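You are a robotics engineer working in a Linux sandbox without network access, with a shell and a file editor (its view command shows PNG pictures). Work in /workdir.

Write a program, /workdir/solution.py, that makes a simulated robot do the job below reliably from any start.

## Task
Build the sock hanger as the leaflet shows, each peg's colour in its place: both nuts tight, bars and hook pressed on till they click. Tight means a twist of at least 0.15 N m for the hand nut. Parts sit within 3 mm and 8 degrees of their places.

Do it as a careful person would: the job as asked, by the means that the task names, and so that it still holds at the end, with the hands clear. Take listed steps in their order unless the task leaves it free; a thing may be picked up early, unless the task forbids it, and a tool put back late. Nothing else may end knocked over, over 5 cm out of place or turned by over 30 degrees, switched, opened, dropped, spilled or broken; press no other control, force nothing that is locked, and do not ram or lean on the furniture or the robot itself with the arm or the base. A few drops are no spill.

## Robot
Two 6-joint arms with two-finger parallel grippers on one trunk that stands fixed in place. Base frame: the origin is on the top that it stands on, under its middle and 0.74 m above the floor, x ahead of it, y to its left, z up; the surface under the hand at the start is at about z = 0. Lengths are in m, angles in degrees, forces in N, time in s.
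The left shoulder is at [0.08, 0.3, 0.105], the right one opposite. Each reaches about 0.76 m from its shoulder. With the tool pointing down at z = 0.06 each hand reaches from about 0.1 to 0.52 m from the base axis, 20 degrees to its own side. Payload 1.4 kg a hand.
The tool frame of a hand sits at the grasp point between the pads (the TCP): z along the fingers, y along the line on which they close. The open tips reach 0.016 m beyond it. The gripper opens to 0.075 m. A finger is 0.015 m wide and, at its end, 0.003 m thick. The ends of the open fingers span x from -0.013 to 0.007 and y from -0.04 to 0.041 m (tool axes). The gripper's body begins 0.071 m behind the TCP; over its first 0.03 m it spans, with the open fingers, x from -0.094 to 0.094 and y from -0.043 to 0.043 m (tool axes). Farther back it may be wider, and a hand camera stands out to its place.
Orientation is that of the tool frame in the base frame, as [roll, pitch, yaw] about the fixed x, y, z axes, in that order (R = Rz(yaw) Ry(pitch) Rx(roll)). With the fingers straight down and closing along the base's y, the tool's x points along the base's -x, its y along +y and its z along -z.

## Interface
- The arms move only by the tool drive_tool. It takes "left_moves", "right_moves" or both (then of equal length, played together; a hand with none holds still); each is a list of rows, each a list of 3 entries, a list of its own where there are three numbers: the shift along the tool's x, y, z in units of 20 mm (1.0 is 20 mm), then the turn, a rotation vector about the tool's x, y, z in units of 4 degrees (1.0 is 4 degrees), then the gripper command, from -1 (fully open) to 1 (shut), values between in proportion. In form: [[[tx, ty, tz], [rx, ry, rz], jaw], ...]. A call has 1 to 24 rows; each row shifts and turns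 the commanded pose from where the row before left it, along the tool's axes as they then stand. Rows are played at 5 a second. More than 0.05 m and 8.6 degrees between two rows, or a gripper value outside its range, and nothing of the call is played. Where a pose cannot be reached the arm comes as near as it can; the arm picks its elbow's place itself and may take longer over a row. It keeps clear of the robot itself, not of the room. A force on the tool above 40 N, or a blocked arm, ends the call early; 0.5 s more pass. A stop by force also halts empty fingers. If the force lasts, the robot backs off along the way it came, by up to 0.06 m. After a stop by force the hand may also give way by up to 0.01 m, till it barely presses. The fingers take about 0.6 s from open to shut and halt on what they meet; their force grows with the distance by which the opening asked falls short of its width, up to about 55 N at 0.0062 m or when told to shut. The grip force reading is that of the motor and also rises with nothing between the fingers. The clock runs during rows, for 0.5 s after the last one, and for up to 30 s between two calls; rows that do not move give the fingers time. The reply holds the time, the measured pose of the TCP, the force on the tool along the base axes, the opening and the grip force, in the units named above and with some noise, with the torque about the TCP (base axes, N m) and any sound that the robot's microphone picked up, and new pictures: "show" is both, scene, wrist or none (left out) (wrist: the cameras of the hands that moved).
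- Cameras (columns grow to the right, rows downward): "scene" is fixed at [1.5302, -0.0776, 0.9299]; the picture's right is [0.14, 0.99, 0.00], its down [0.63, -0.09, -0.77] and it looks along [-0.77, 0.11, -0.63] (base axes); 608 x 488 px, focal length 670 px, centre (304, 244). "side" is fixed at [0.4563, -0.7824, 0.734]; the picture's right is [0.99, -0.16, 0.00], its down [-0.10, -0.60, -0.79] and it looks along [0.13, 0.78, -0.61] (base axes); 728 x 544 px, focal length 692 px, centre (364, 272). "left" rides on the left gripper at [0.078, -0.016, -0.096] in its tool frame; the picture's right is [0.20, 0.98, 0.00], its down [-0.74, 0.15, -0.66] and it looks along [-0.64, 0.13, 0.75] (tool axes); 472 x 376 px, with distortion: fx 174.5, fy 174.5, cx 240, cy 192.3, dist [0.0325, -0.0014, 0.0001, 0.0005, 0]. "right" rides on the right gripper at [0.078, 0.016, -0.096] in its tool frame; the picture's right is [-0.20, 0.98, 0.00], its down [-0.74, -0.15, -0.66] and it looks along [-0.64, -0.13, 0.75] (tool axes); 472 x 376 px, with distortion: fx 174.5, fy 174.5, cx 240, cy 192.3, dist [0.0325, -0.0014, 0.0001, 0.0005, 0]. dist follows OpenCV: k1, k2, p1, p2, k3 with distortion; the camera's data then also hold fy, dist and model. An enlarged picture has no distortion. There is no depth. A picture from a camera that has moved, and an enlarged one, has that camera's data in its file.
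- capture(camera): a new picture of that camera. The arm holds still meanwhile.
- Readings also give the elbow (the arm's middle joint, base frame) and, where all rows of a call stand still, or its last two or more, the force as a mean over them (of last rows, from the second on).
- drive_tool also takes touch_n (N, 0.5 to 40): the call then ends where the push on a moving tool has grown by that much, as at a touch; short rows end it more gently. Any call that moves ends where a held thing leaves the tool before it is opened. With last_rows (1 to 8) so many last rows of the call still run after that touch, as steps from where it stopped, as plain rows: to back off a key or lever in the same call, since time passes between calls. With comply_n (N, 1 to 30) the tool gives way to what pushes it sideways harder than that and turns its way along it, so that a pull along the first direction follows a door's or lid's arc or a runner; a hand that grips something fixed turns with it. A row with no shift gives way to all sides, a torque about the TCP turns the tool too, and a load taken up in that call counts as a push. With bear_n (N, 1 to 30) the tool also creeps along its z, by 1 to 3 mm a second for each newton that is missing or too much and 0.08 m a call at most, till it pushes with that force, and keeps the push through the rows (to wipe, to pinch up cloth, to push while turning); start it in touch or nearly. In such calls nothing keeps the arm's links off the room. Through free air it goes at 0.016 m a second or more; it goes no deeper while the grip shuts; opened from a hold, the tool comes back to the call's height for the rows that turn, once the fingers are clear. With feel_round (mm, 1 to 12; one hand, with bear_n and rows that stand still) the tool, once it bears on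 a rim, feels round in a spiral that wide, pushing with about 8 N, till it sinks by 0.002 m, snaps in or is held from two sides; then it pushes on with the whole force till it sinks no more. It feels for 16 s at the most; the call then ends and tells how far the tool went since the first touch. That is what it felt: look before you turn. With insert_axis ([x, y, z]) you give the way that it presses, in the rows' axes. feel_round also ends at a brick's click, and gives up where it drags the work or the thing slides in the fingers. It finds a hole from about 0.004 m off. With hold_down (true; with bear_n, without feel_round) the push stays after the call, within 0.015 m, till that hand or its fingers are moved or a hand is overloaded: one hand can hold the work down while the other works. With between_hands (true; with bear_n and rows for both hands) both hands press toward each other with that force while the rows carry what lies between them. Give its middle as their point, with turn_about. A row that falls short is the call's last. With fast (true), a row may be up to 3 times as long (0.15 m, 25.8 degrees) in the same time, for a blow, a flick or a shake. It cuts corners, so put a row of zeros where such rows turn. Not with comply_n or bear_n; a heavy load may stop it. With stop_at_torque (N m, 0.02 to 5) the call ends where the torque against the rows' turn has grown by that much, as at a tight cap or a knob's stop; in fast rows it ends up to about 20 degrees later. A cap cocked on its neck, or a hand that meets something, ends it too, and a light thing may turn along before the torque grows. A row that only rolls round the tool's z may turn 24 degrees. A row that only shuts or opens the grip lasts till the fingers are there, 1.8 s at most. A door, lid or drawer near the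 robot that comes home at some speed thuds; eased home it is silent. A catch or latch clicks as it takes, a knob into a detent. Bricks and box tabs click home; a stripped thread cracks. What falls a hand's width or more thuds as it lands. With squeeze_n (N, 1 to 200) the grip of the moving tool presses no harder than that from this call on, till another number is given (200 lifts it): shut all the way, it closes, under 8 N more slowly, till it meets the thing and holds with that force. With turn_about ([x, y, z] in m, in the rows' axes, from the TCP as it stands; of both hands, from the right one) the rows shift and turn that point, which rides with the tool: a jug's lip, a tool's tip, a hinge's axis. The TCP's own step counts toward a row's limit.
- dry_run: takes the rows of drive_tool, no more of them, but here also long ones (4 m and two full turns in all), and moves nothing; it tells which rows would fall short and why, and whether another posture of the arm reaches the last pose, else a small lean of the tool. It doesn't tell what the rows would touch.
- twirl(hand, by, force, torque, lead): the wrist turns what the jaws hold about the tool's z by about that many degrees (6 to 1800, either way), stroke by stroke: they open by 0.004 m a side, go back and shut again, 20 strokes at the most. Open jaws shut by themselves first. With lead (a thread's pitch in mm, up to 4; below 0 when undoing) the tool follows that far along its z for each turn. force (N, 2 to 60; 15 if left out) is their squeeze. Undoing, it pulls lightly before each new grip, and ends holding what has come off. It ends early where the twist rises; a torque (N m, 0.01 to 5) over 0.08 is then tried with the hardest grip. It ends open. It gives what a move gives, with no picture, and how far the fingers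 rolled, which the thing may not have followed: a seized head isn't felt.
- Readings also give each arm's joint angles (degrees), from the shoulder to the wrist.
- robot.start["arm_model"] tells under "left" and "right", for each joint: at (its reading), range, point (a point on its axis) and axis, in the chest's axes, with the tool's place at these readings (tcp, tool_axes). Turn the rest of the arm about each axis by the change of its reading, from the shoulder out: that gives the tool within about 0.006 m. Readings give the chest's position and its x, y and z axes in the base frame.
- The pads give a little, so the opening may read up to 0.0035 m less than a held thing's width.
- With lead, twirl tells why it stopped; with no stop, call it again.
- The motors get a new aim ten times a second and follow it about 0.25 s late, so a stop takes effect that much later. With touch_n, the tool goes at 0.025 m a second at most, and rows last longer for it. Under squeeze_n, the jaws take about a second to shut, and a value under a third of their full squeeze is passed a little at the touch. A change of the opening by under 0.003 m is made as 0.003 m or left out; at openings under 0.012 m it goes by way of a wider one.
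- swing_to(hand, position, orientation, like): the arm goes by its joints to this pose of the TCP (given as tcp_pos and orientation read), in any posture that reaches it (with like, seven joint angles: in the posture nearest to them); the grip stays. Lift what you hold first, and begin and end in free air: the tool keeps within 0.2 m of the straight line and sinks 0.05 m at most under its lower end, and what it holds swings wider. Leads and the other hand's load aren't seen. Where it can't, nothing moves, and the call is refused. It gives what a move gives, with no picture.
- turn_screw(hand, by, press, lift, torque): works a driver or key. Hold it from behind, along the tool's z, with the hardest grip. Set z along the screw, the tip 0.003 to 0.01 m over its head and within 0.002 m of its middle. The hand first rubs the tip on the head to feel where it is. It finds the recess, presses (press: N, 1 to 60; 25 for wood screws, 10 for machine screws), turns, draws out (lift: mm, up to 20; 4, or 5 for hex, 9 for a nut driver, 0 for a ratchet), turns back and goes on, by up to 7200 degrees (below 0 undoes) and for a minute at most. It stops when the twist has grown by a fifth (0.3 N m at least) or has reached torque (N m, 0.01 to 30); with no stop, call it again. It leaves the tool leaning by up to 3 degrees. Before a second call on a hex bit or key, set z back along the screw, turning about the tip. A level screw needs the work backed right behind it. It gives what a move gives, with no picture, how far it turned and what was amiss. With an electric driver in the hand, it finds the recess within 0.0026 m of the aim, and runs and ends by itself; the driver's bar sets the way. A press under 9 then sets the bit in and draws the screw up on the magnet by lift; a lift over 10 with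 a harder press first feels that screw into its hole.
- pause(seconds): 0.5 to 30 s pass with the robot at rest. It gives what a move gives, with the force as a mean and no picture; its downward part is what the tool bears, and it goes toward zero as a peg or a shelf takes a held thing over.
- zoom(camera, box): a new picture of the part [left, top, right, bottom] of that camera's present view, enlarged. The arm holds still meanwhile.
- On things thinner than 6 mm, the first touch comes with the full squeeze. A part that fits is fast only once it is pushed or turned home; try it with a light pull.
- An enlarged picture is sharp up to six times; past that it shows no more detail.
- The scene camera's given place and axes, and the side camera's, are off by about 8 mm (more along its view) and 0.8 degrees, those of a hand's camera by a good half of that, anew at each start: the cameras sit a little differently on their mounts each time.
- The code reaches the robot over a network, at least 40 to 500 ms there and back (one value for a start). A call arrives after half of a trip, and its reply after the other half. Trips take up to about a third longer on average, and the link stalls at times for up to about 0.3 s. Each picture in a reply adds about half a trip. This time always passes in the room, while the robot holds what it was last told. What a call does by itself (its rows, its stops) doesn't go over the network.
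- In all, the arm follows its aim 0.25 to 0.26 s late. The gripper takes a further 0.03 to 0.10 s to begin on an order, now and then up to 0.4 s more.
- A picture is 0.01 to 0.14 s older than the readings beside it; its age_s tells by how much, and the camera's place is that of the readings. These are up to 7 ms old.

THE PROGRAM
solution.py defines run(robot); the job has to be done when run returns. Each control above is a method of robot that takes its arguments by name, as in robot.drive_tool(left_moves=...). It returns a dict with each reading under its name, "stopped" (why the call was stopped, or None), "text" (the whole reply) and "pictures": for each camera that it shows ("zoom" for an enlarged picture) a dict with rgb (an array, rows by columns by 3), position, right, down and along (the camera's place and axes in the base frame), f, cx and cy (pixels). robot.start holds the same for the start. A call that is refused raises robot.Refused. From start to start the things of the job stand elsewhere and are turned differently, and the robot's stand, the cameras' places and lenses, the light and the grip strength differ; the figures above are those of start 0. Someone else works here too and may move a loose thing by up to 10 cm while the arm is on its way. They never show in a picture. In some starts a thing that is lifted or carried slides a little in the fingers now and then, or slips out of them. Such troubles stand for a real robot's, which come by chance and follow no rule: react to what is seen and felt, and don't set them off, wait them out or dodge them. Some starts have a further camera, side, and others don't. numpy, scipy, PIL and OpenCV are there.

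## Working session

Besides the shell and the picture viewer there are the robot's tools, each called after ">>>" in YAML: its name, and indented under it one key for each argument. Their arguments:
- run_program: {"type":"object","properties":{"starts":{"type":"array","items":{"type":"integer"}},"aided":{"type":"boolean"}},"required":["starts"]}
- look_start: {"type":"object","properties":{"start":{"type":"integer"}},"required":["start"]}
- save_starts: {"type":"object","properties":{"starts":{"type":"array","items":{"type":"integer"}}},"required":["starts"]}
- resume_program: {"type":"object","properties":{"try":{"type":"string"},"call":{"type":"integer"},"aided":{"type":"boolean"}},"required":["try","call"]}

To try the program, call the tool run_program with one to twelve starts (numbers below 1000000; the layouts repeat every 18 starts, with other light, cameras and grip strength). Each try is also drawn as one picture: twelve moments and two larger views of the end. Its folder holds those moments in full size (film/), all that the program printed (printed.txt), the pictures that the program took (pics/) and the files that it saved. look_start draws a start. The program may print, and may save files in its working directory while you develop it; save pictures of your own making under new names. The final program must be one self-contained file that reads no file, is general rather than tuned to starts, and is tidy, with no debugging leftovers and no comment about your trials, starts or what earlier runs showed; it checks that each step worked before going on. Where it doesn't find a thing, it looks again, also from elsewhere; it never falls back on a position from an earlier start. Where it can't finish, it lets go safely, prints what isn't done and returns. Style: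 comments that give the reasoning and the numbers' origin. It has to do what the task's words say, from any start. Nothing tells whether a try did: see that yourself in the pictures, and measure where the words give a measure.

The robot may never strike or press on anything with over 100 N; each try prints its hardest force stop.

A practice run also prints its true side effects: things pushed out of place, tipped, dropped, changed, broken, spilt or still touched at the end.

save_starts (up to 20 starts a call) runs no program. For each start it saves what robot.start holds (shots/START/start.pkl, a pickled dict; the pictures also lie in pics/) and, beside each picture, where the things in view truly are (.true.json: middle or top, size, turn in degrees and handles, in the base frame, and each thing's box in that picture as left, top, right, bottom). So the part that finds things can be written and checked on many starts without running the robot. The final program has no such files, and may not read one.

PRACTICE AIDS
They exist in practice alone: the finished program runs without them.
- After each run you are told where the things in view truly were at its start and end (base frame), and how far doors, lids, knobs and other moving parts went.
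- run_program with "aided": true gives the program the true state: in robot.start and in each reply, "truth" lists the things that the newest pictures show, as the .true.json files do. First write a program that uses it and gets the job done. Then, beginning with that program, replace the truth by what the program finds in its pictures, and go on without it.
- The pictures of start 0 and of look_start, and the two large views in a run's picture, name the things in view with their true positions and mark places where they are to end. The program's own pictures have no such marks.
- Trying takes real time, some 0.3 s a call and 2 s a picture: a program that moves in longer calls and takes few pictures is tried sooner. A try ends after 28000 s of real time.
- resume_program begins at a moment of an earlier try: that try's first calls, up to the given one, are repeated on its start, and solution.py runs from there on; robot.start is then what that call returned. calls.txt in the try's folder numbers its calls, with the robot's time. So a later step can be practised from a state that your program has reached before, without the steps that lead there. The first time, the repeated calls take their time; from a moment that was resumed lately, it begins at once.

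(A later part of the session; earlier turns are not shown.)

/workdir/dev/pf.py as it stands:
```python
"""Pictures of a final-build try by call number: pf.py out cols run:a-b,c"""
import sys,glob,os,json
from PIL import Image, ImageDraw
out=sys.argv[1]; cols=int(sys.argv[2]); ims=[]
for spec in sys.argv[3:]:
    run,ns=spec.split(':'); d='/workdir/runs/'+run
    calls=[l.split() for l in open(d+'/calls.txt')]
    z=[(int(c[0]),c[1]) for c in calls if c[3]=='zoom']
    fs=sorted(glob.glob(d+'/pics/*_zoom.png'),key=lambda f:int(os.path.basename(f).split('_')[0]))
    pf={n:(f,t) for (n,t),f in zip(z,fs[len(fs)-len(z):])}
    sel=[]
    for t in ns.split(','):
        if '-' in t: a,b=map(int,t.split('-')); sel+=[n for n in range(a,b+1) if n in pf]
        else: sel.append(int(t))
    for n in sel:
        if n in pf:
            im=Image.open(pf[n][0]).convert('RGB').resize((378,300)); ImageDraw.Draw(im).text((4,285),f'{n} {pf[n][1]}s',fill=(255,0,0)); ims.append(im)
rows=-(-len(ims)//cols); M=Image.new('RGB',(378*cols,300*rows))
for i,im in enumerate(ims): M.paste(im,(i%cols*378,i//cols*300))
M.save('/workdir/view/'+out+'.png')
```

View /workdir/view/m124.png

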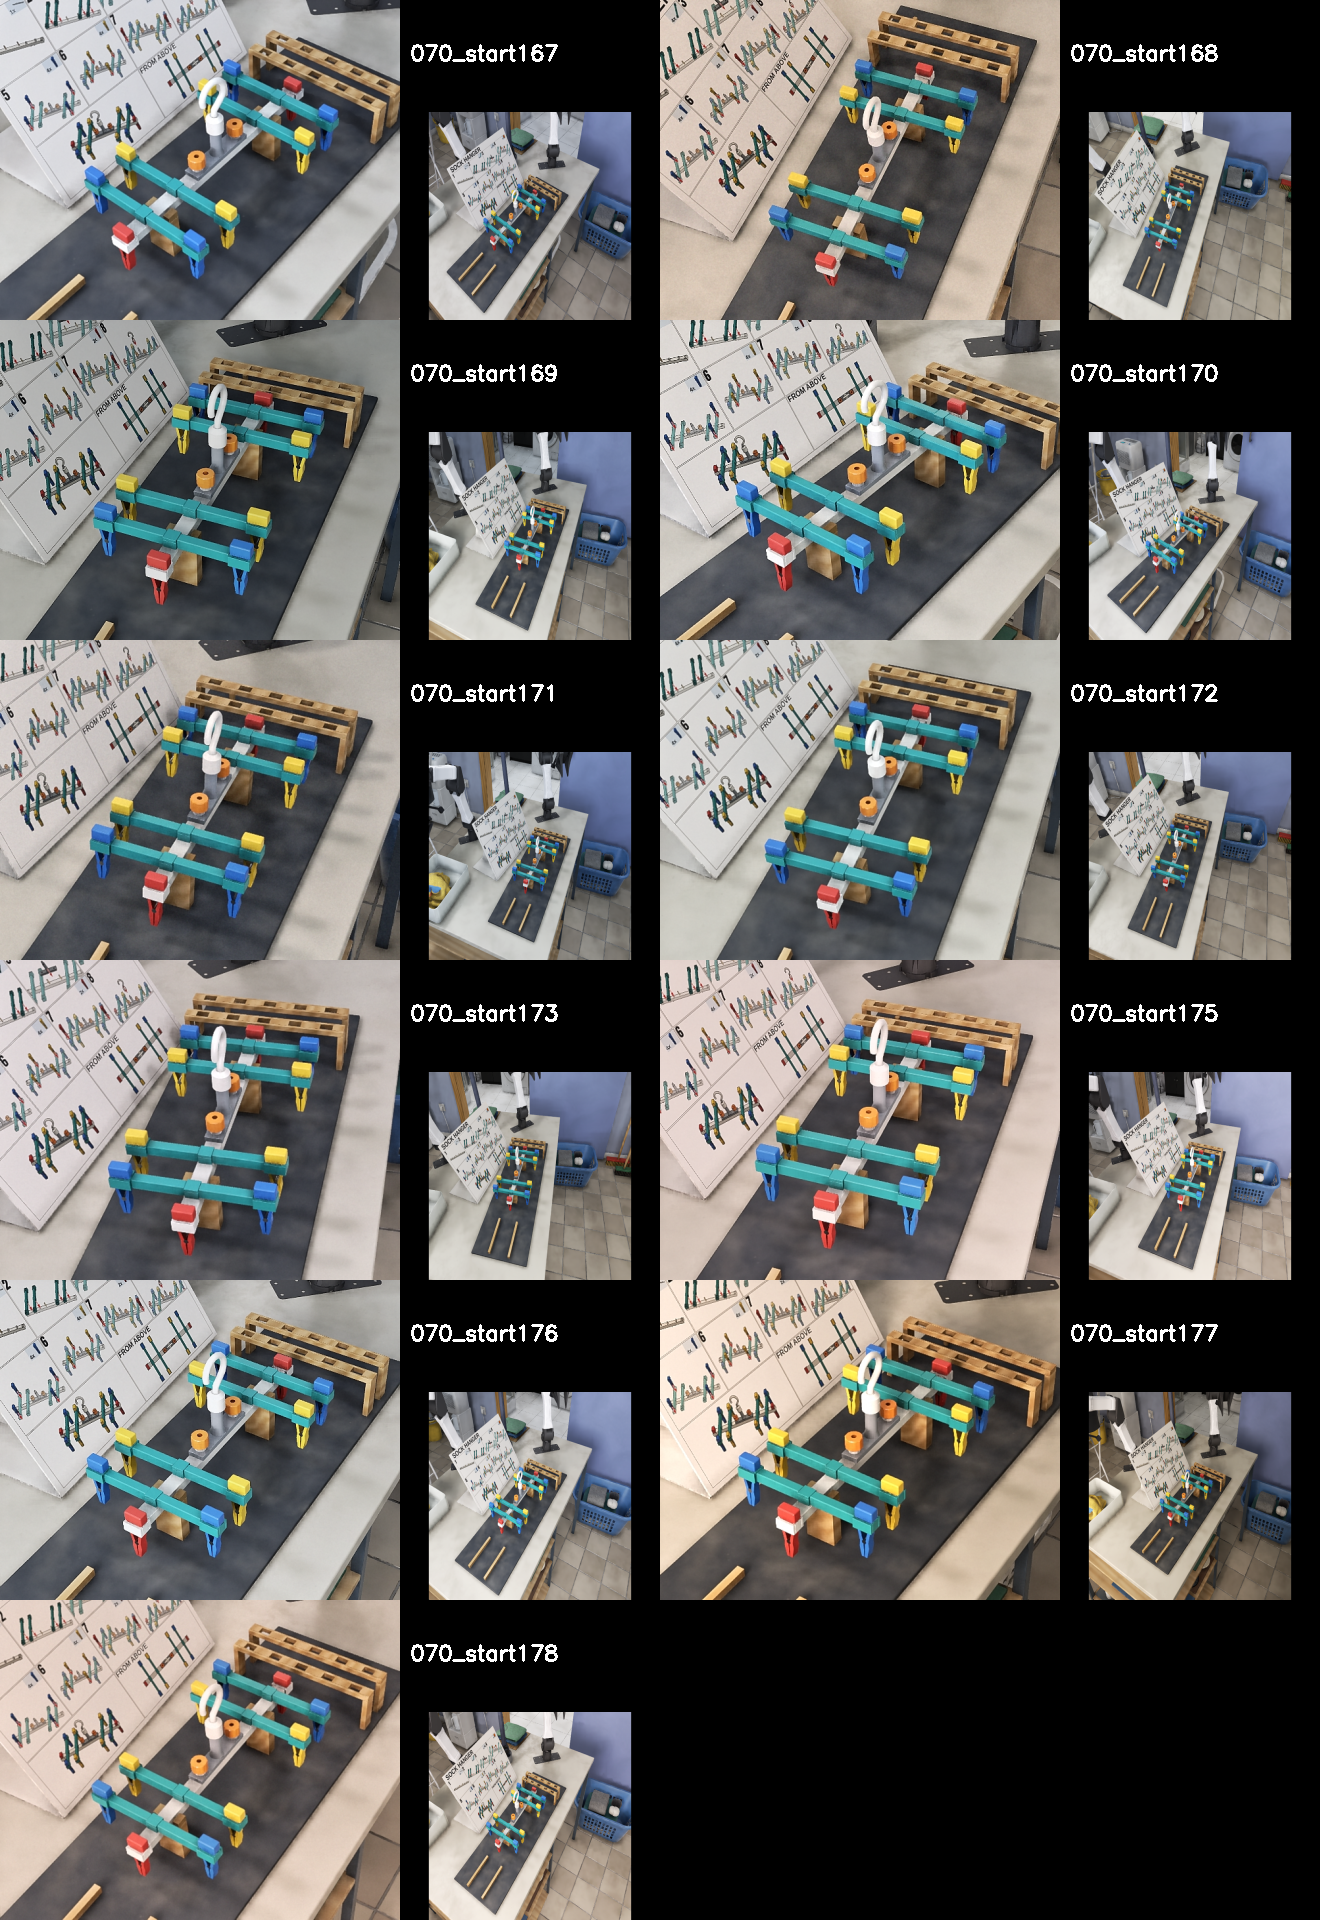

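View /workdir/runs/070_start178/film.png

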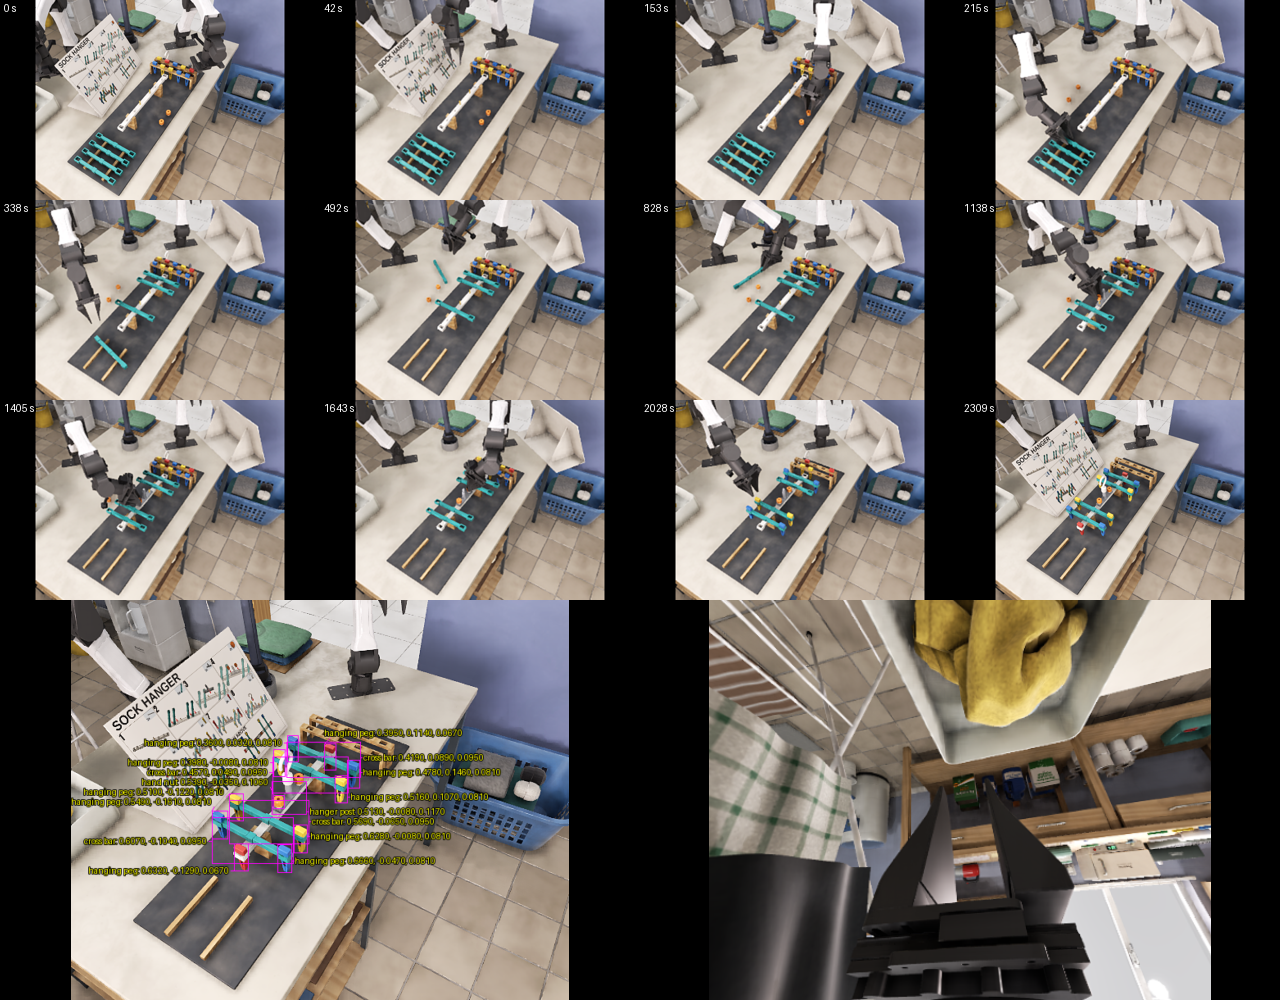

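```bash
cd /workdir; grep -n "no place to leave" -B32 -A10 solution.py | cut -c1-150; python3 dev/pf.py m125 5 070_start178:318-323,340-345,365-370; echo; awk '$2>60 && $2<260' runs/070_start170/calls.txt | awk '{printf "%s:%s:%s ", $1,int($2),substr($4,1,1)} END{print ""}' | fold -w 230
```

```text
2272-                return way
2273-        axis = unit(np.cross(T[:3, 2 if 10 * DEG < lean < 150 * DEG else 0], UP))  # a bar is to roll about its length
2274-        ends = ends + self.relays(part.name)
2275-        for angle, lift, cost in ((70, 13, 30), (60, 6, 40)):  # the more it is turned, the lower the hand's body hangs
2276-            ends += self.spots(part.name, rot_exp(axis * min(angle * DEG, lean)) @ T[:3, :3], cost, lift * MM)
2277-        lying = T[:3, :3] if abs(lean - 90 * DEG) < 12 * DEG else rot_exp(axis * (lean - 90 * DEG)) @ T[:3, :3]
2278-        way = self.plan([part], ends, holds, self.spots(part.name, lying, 6, 2 * MM))
2279-        if way[0] > 80:
2280-            holds = fallen_holds(part, range(-36, 37, 12), range(-42, 67, 6))
2281-            way = min(way, self.plan([part], self.spots(part.name, T[:3, :3], 70, 2 * MM)[::-7], holds), key=lambda way: way[0])
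2282-        return way
2283-
2284-    def way(self, parts, ends):
2285-        """The next leg for one of the parts (arm, start, hold and end), or nothing if there is none."""
2286-        standing, way = [part for part in parts if upright(part)], (math.inf,)
2287-        if standing:
2288-            name = standing[0].name
2289-            way = self.plan(standing, ends, HOLDS[name])
2290-            if way[0] > FAIR_COST.get(name, 8):
2291-                way = self.plan(standing, ends, HOLDS[name], self.relays(name))
2292-        for part in parts:
2293-            if len(way) == 1 and not (part in standing and station_of(part).entry):
2294-                way = self.righting(part, ends)
2295-        return way[1:]
2296-
2297-    def easiest(self, arm, stations):
2298-        """The station at which the load, as it now is in the hand, can be left with least strain."""
2299-        hold = Hold(inv(arm.load.T), arm.width)
2300-        rough = self.strain(arm, np.reshape([station.world() @ hold.T for station in stations], (-1, 1, 4, 4)))
2301-        likely = [stations[i] for i in np.argsort(rough + [station.cost for station in stations])[:100]]
2302-        _, station = best_of([(-math.inf, None)] + [(-self.full_strain(arm, each, hold) - each.cost, each) for each in likely])
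2303-        if station is None:
2304:            raise Trouble(f'there is no place to leave the {arm.load}')
2305-        return station
2306-
2307-    # --- taking
2308-
2309-    def attach(self, arm, part, hold):
2310-        """The pads centre the part and square it up; along their faces it stays as it lay."""
2311-        miss = pose_step(part.world() @ hold.reach, arm.hand.T) * (1, 0, 1, 0, 1, 0)
2312-        part.T = arm.taken = inv(step_pose(hold.T, miss))
2313-        part.parent, arm.load, arm.held = arm.hand, part, arm.width
2314-

31:66:z 32:70:d 33:71:z 34:71:z 35:71:z 36:74:d 37:75:s 38:75:s 39:77:d 40:78:d 41:78:z 42:79:z 43:89:d 44:95:d 45:99:d 46:100:z 47:100:z 48:102:d 49:104:d 50:105:s 51:107:d 52:109:d 53:109:z 54:109:z 55:109:z 56:116:d 57:117:d 58
:117:z 59:117:z 60:119:d 61:119:z 62:120:s 63:122:d 64:123:d 65:124:d 66:129:d 67:129:z 68:130:z 69:131:d 70:132:d 71:134:d 72:134:z 73:134:z 74:138:d 75:138:z 76:139:z 77:140:d 78:140:z 79:141:s 80:143:d 81:144:d 82:145:d 83:150:
d 84:150:z 85:150:z 86:152:d 87:153:d 88:154:d 89:154:z 90:154:z 91:159:d 92:163:d 93:163:z 94:163:z 95:168:d 96:168:z 97:168:z 98:170:d 99:170:z 100:170:z 101:172:d 102:172:z 103:173:s 104:174:s 105:175:s 106:177:d 107:178:d 108:
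179:d 109:183:d 110:184:z 111:184:z 112:184:z 113:186:s 114:186:z 115:186:z 116:187:s 117:187:z 118:187:z 119:188:s 120:188:z 121:189:z 122:190:d 123:191:d 124:191:z 125:191:z 126:196:d 127:196:z 128:196:z 129:197:d 130:198:z 131:
199:s 132:199:s 133:200:s 134:202:d 135:203:d 136:204:d 137:208:d 138:208:z 139:208:z 140:208:z 141:210:s 142:210:z 143:210:z 144:211:s 145:211:z 146:211:z 147:213:d 148:214:d 149:214:z 150:214:z 151:219:d 152:219:z 153:219:z 154:
221:d 155:221:z 156:222:s 157:222:s 158:225:d 159:226:d 160:227:d 161:230:d 162:230:z 163:231:z 164:231:z 165:232:s 166:232:z 167:232:z 168:233:s 169:233:z 170:234:z 171:235:d 172:236:d 173:236:z 174:236:z 175:240:d 176:240:z 177:
240:z 178:242:d 179:243:p 180:243:z 181:244:s 182:247:d 183:248:d 184:249:d 185:251:d 186:251:z 187:251:z 188:252:z 189:253:s 190:253:z 191:253:z 192:254:s 193:254:z 194:255:z 195:256:s 196:256:z 197:256:z 198:257:d 199:258:d 200:
259:z 201:259:z 
```

View /workdir/view/m125.png

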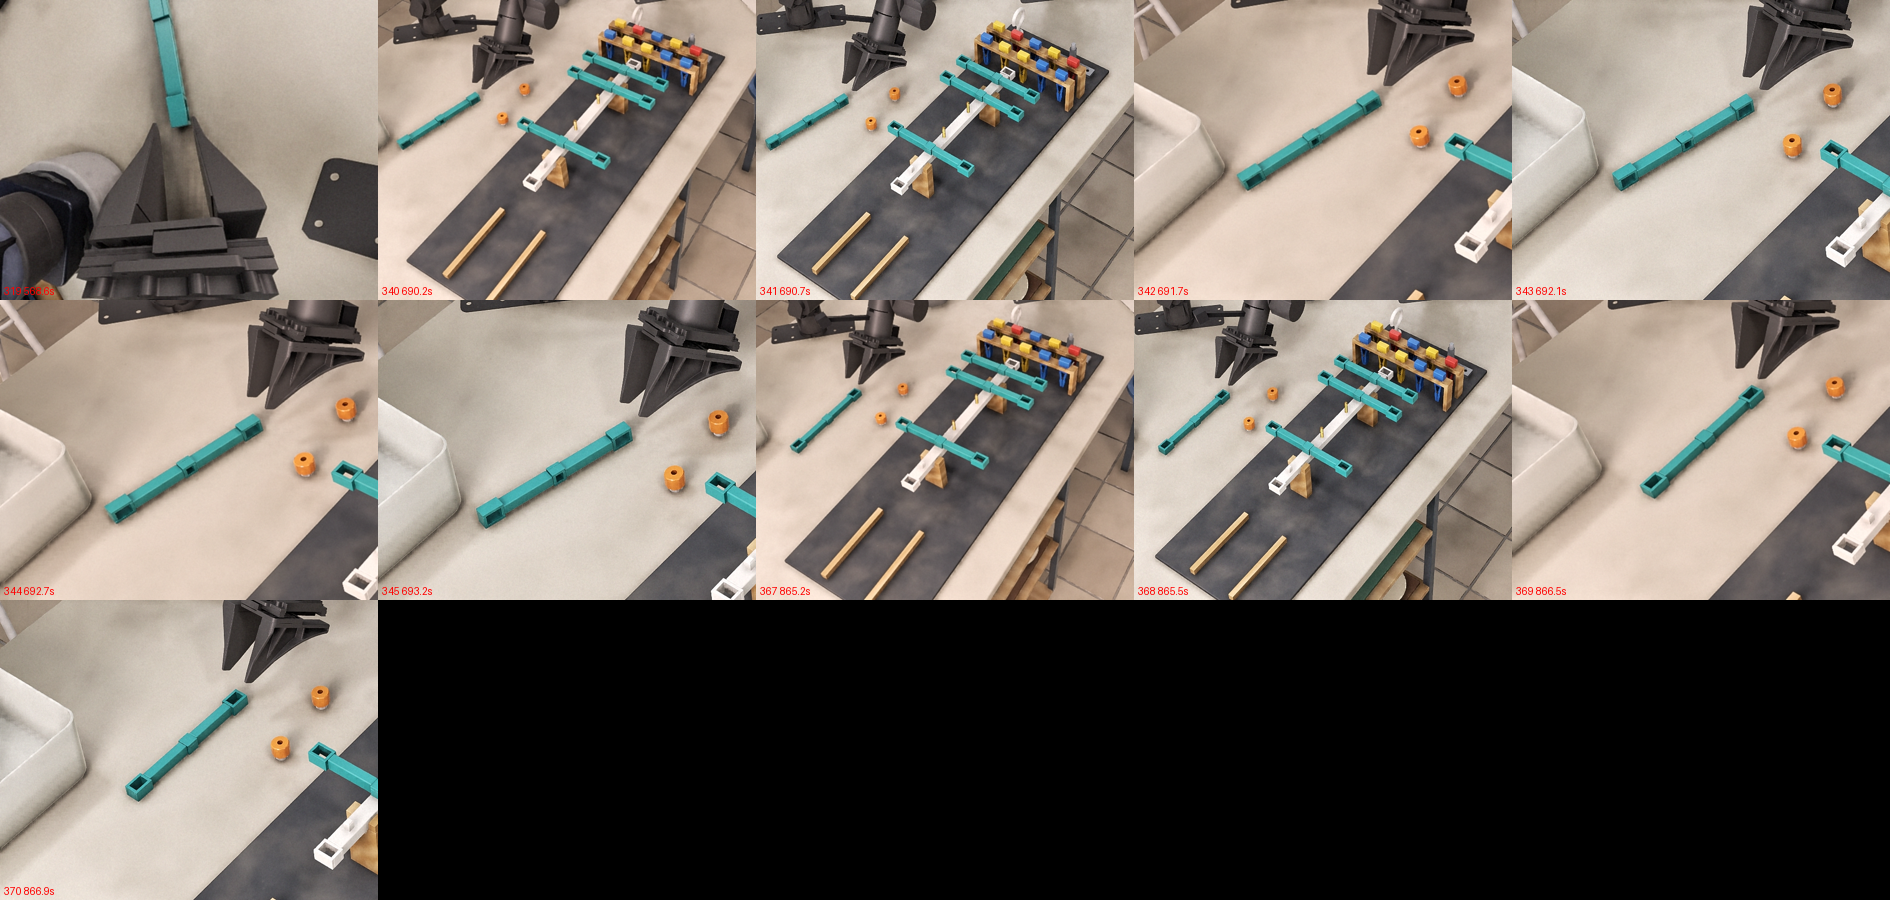

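View /workdir/runs/070_start170/film.png

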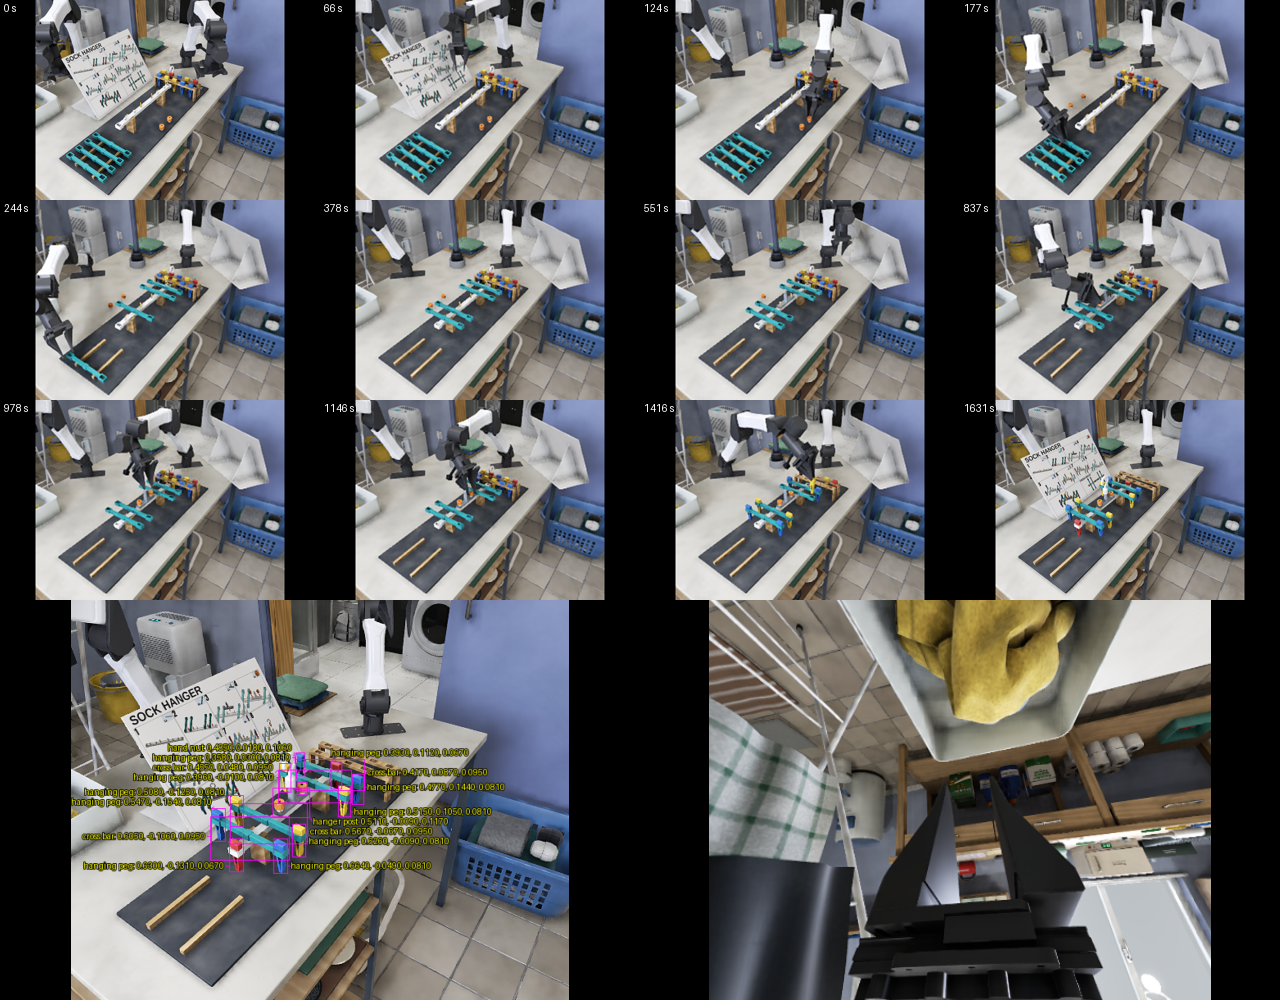

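```bash
cd /workdir; grep -n "def unload" -A32 solution.py | cut -c1-150; python3 - <<'E'
import glob,os
from PIL import Image, ImageDraw
def pics(run):
    d='/workdir/runs/'+run
    calls=[l.split() for l in open(d+'/calls.txt')]
    z=[(int(c[0]),float(c[1])) for c in calls if c[3]=='zoom']
    fs=sorted(glob.glob(d+'/pics/*_zoom.png'),key=lambda f:int(os.path.basename(f).split('_')[0]))
    return calls,dict(zip([n for n,t in z],fs[len(fs)-len(z):]))
for run in ('070_start168','070_start170','070_start176'):
    calls,p=pics(run); runs=[];cur=[]
    for c in calls:
        if c[3]=='zoom': cur.append((int(c[0]),c[1]))
        else:
            if len(cur)>=5: runs.append((cur[0],len(cur)))
            cur=[]
    print(run,runs)
E
```

```text
2507:    def unload(self, arm, start=None):
2508-        """Draws the load clear of things and leaves it where it can be taken anew, if need be just as it
2509-        hangs or as it lay before. Returns whether it was then seen there."""
2510-        part = arm.load
2511-        back = [Station(start.base, start.goal)] if start and start.entry == 0 else []
2512-        try:
2513-            for _ in range(5):
2514-                if self.gaps(arm, arm.joints()[None], arm.width, load=part).min() < 6 * MM:
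2515-                    arm.slide(arm.raised(arm.hand.T, 0.015), 0.3)
2516-            level = [station for station in back if lean_of(station.goal) < DEG]
2517-            self.leave(arm, self.easiest(arm, level + self.relays(part.name)))
2518-            return True
2519-        except Trouble as trouble:
2520-            trouble.report()
2521-        for in_hand in (part.T, arm.taken):  # the views may have misjudged how it lies in the hand
2522-            with contextlib.suppress(Trouble):
2523-                if arm.load is not None:
2524-                    part.T = in_hand
2525-                    rots = [(inv(self.tray.T) @ thing.world())[:3, :3] for thing in [part] + back]
2526-                    spot = self.easiest(arm, back + [spot for rot in rots for spot in self.spots(part.name, rot)])
2527-                    self.travel(arm, self.carrying(arm, shift(z=APPROACH) @ spot.world()))
2528-                    break
2529-        self.lower(arm)
2530-        self.back_off(arm, opening_for(arm.held + 0.01))
2531-        return False
2532-
2533-    def relocate(self, part):
2534-        """Finds a part anew; it may be in its place, or part of the way in."""
2535-        heights = np.arange(PROUD.get(part.name, 1)) * MM
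2536-        seats = [(end.base, shift(z=height) @ end.goal) for end in self.ends[part] for height in heights]
2537-        self.refind(part, seats + [(part.parent, part.T)])
2538-
2539-    def bring(self, parts, ends):
070_start168 [((1, '0.1'), 5), ((19, '21.7'), 5), ((651, '895.6'), 6), ((804, '1211.7'), 6), ((1031, '1483.4'), 6)]
070_start170 [((1, '0.1'), 5), ((19, '21.7'), 5), ((378, '437.7'), 6), ((413, '536.8'), 8)]
070_start176 [((1, '0.2'), 5), ((19, '23.1'), 5), ((245, '335.8'), 6), ((357, '465.0'), 6)]
```

```bash
cd /workdir; python3 dev/pf.py m126 5 070_start170:403-420 070_start168:804-809,1031-1036
```

```text
(no output)
```

View /workdir/view/m126.png

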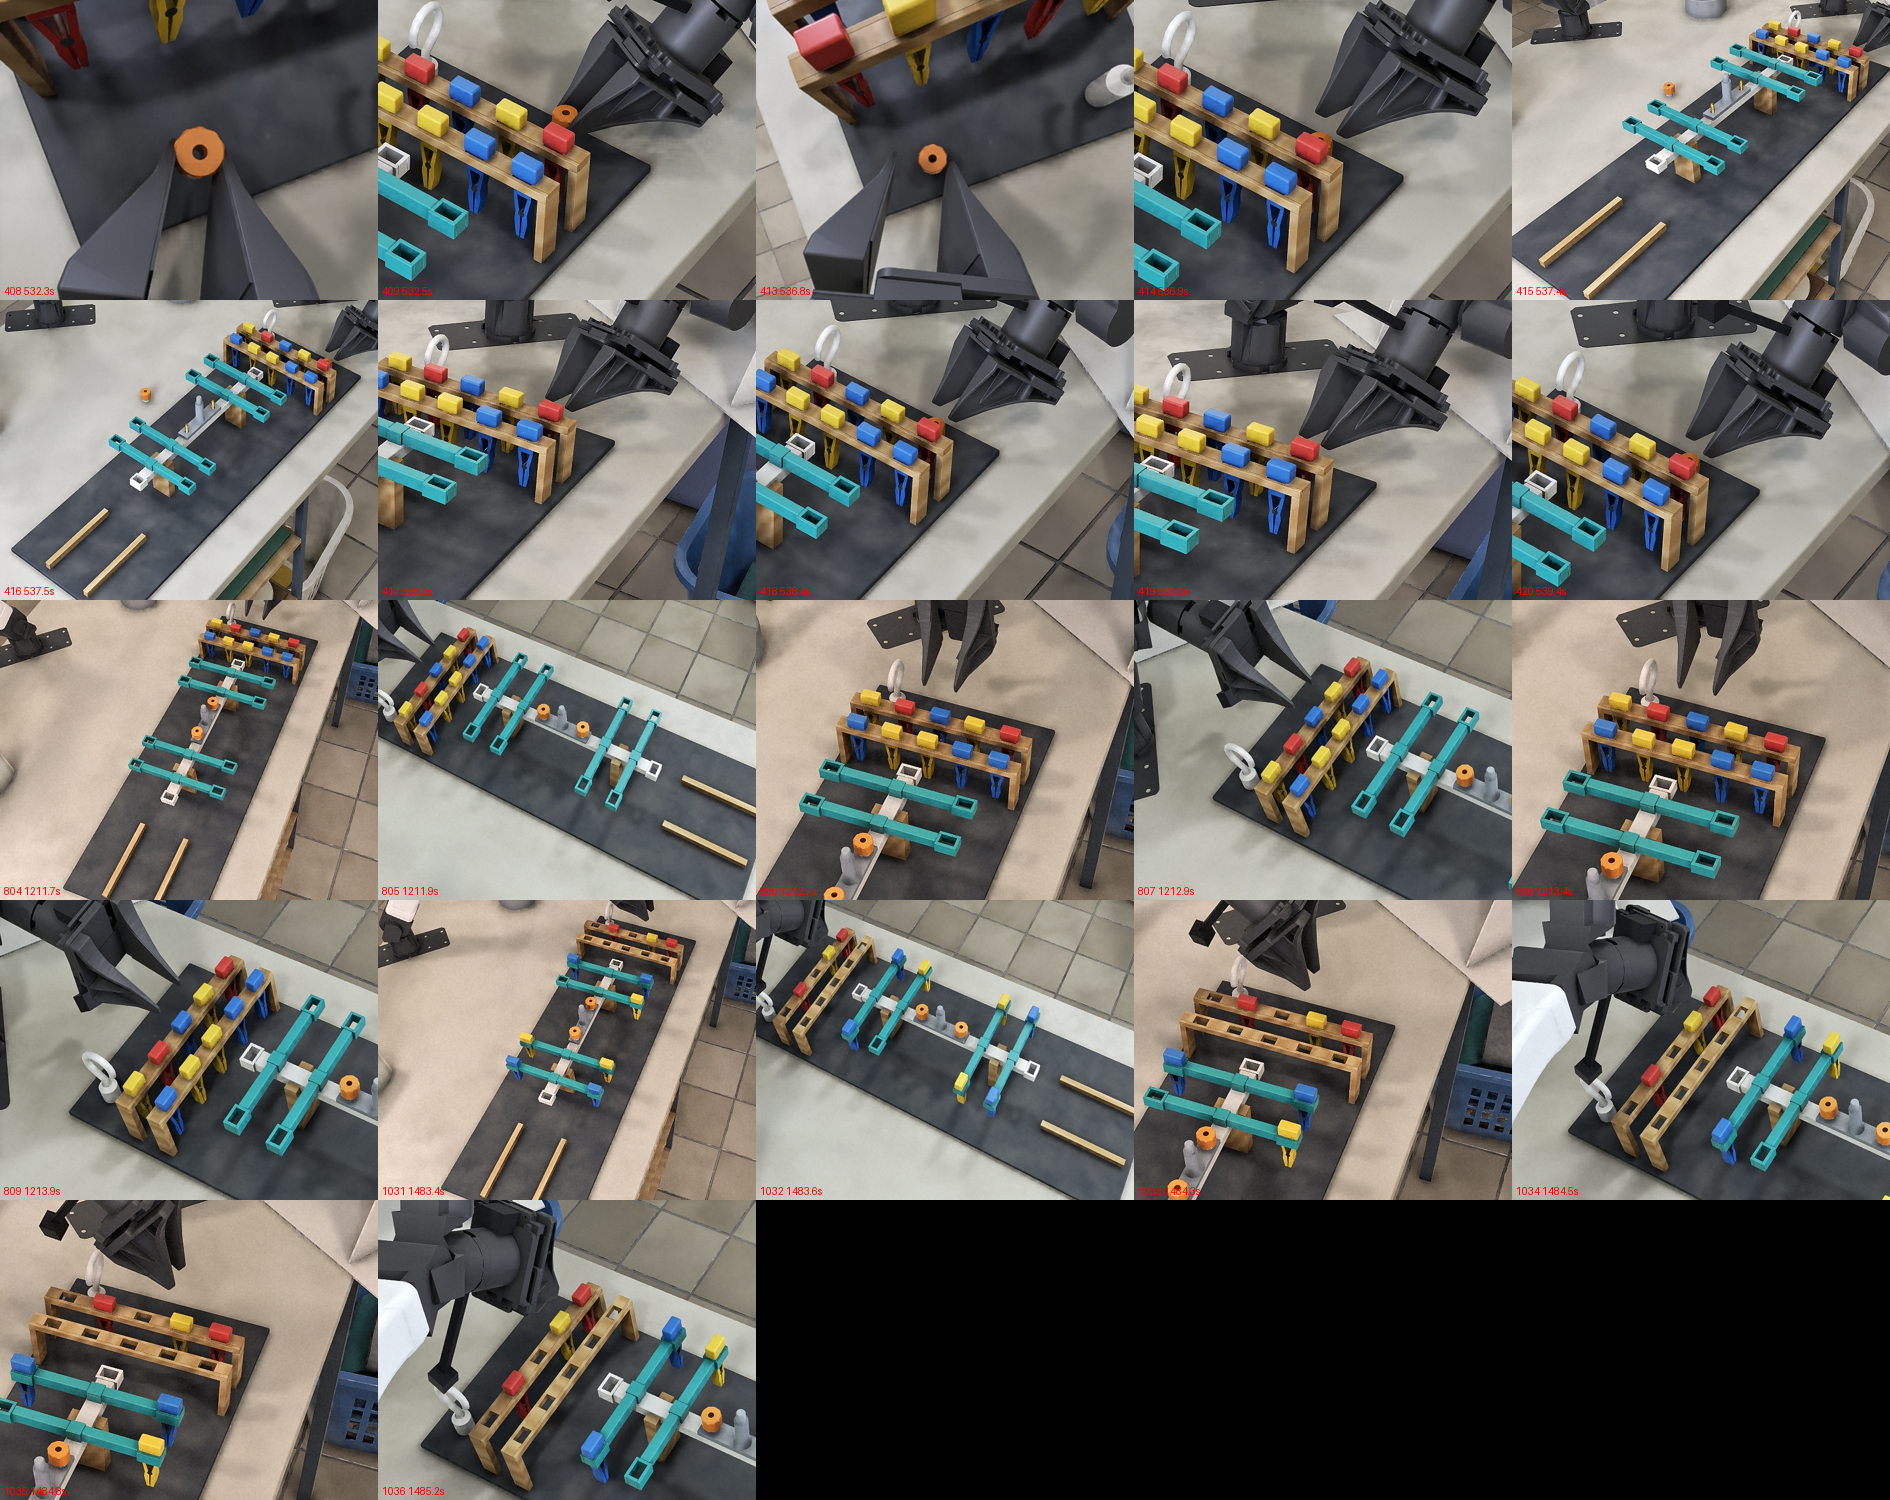

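```bash
cd /workdir; md5sum solution.py dev/final_068.py runs/070_start178/solution.py
```

```text
f93cf5881e78615daf388ec761a0126d  solution.py
f93cf5881e78615daf388ec761a0126d  dev/final_068.py
f93cf5881e78615daf388ec761a0126d  runs/070_start178/solution.py
```

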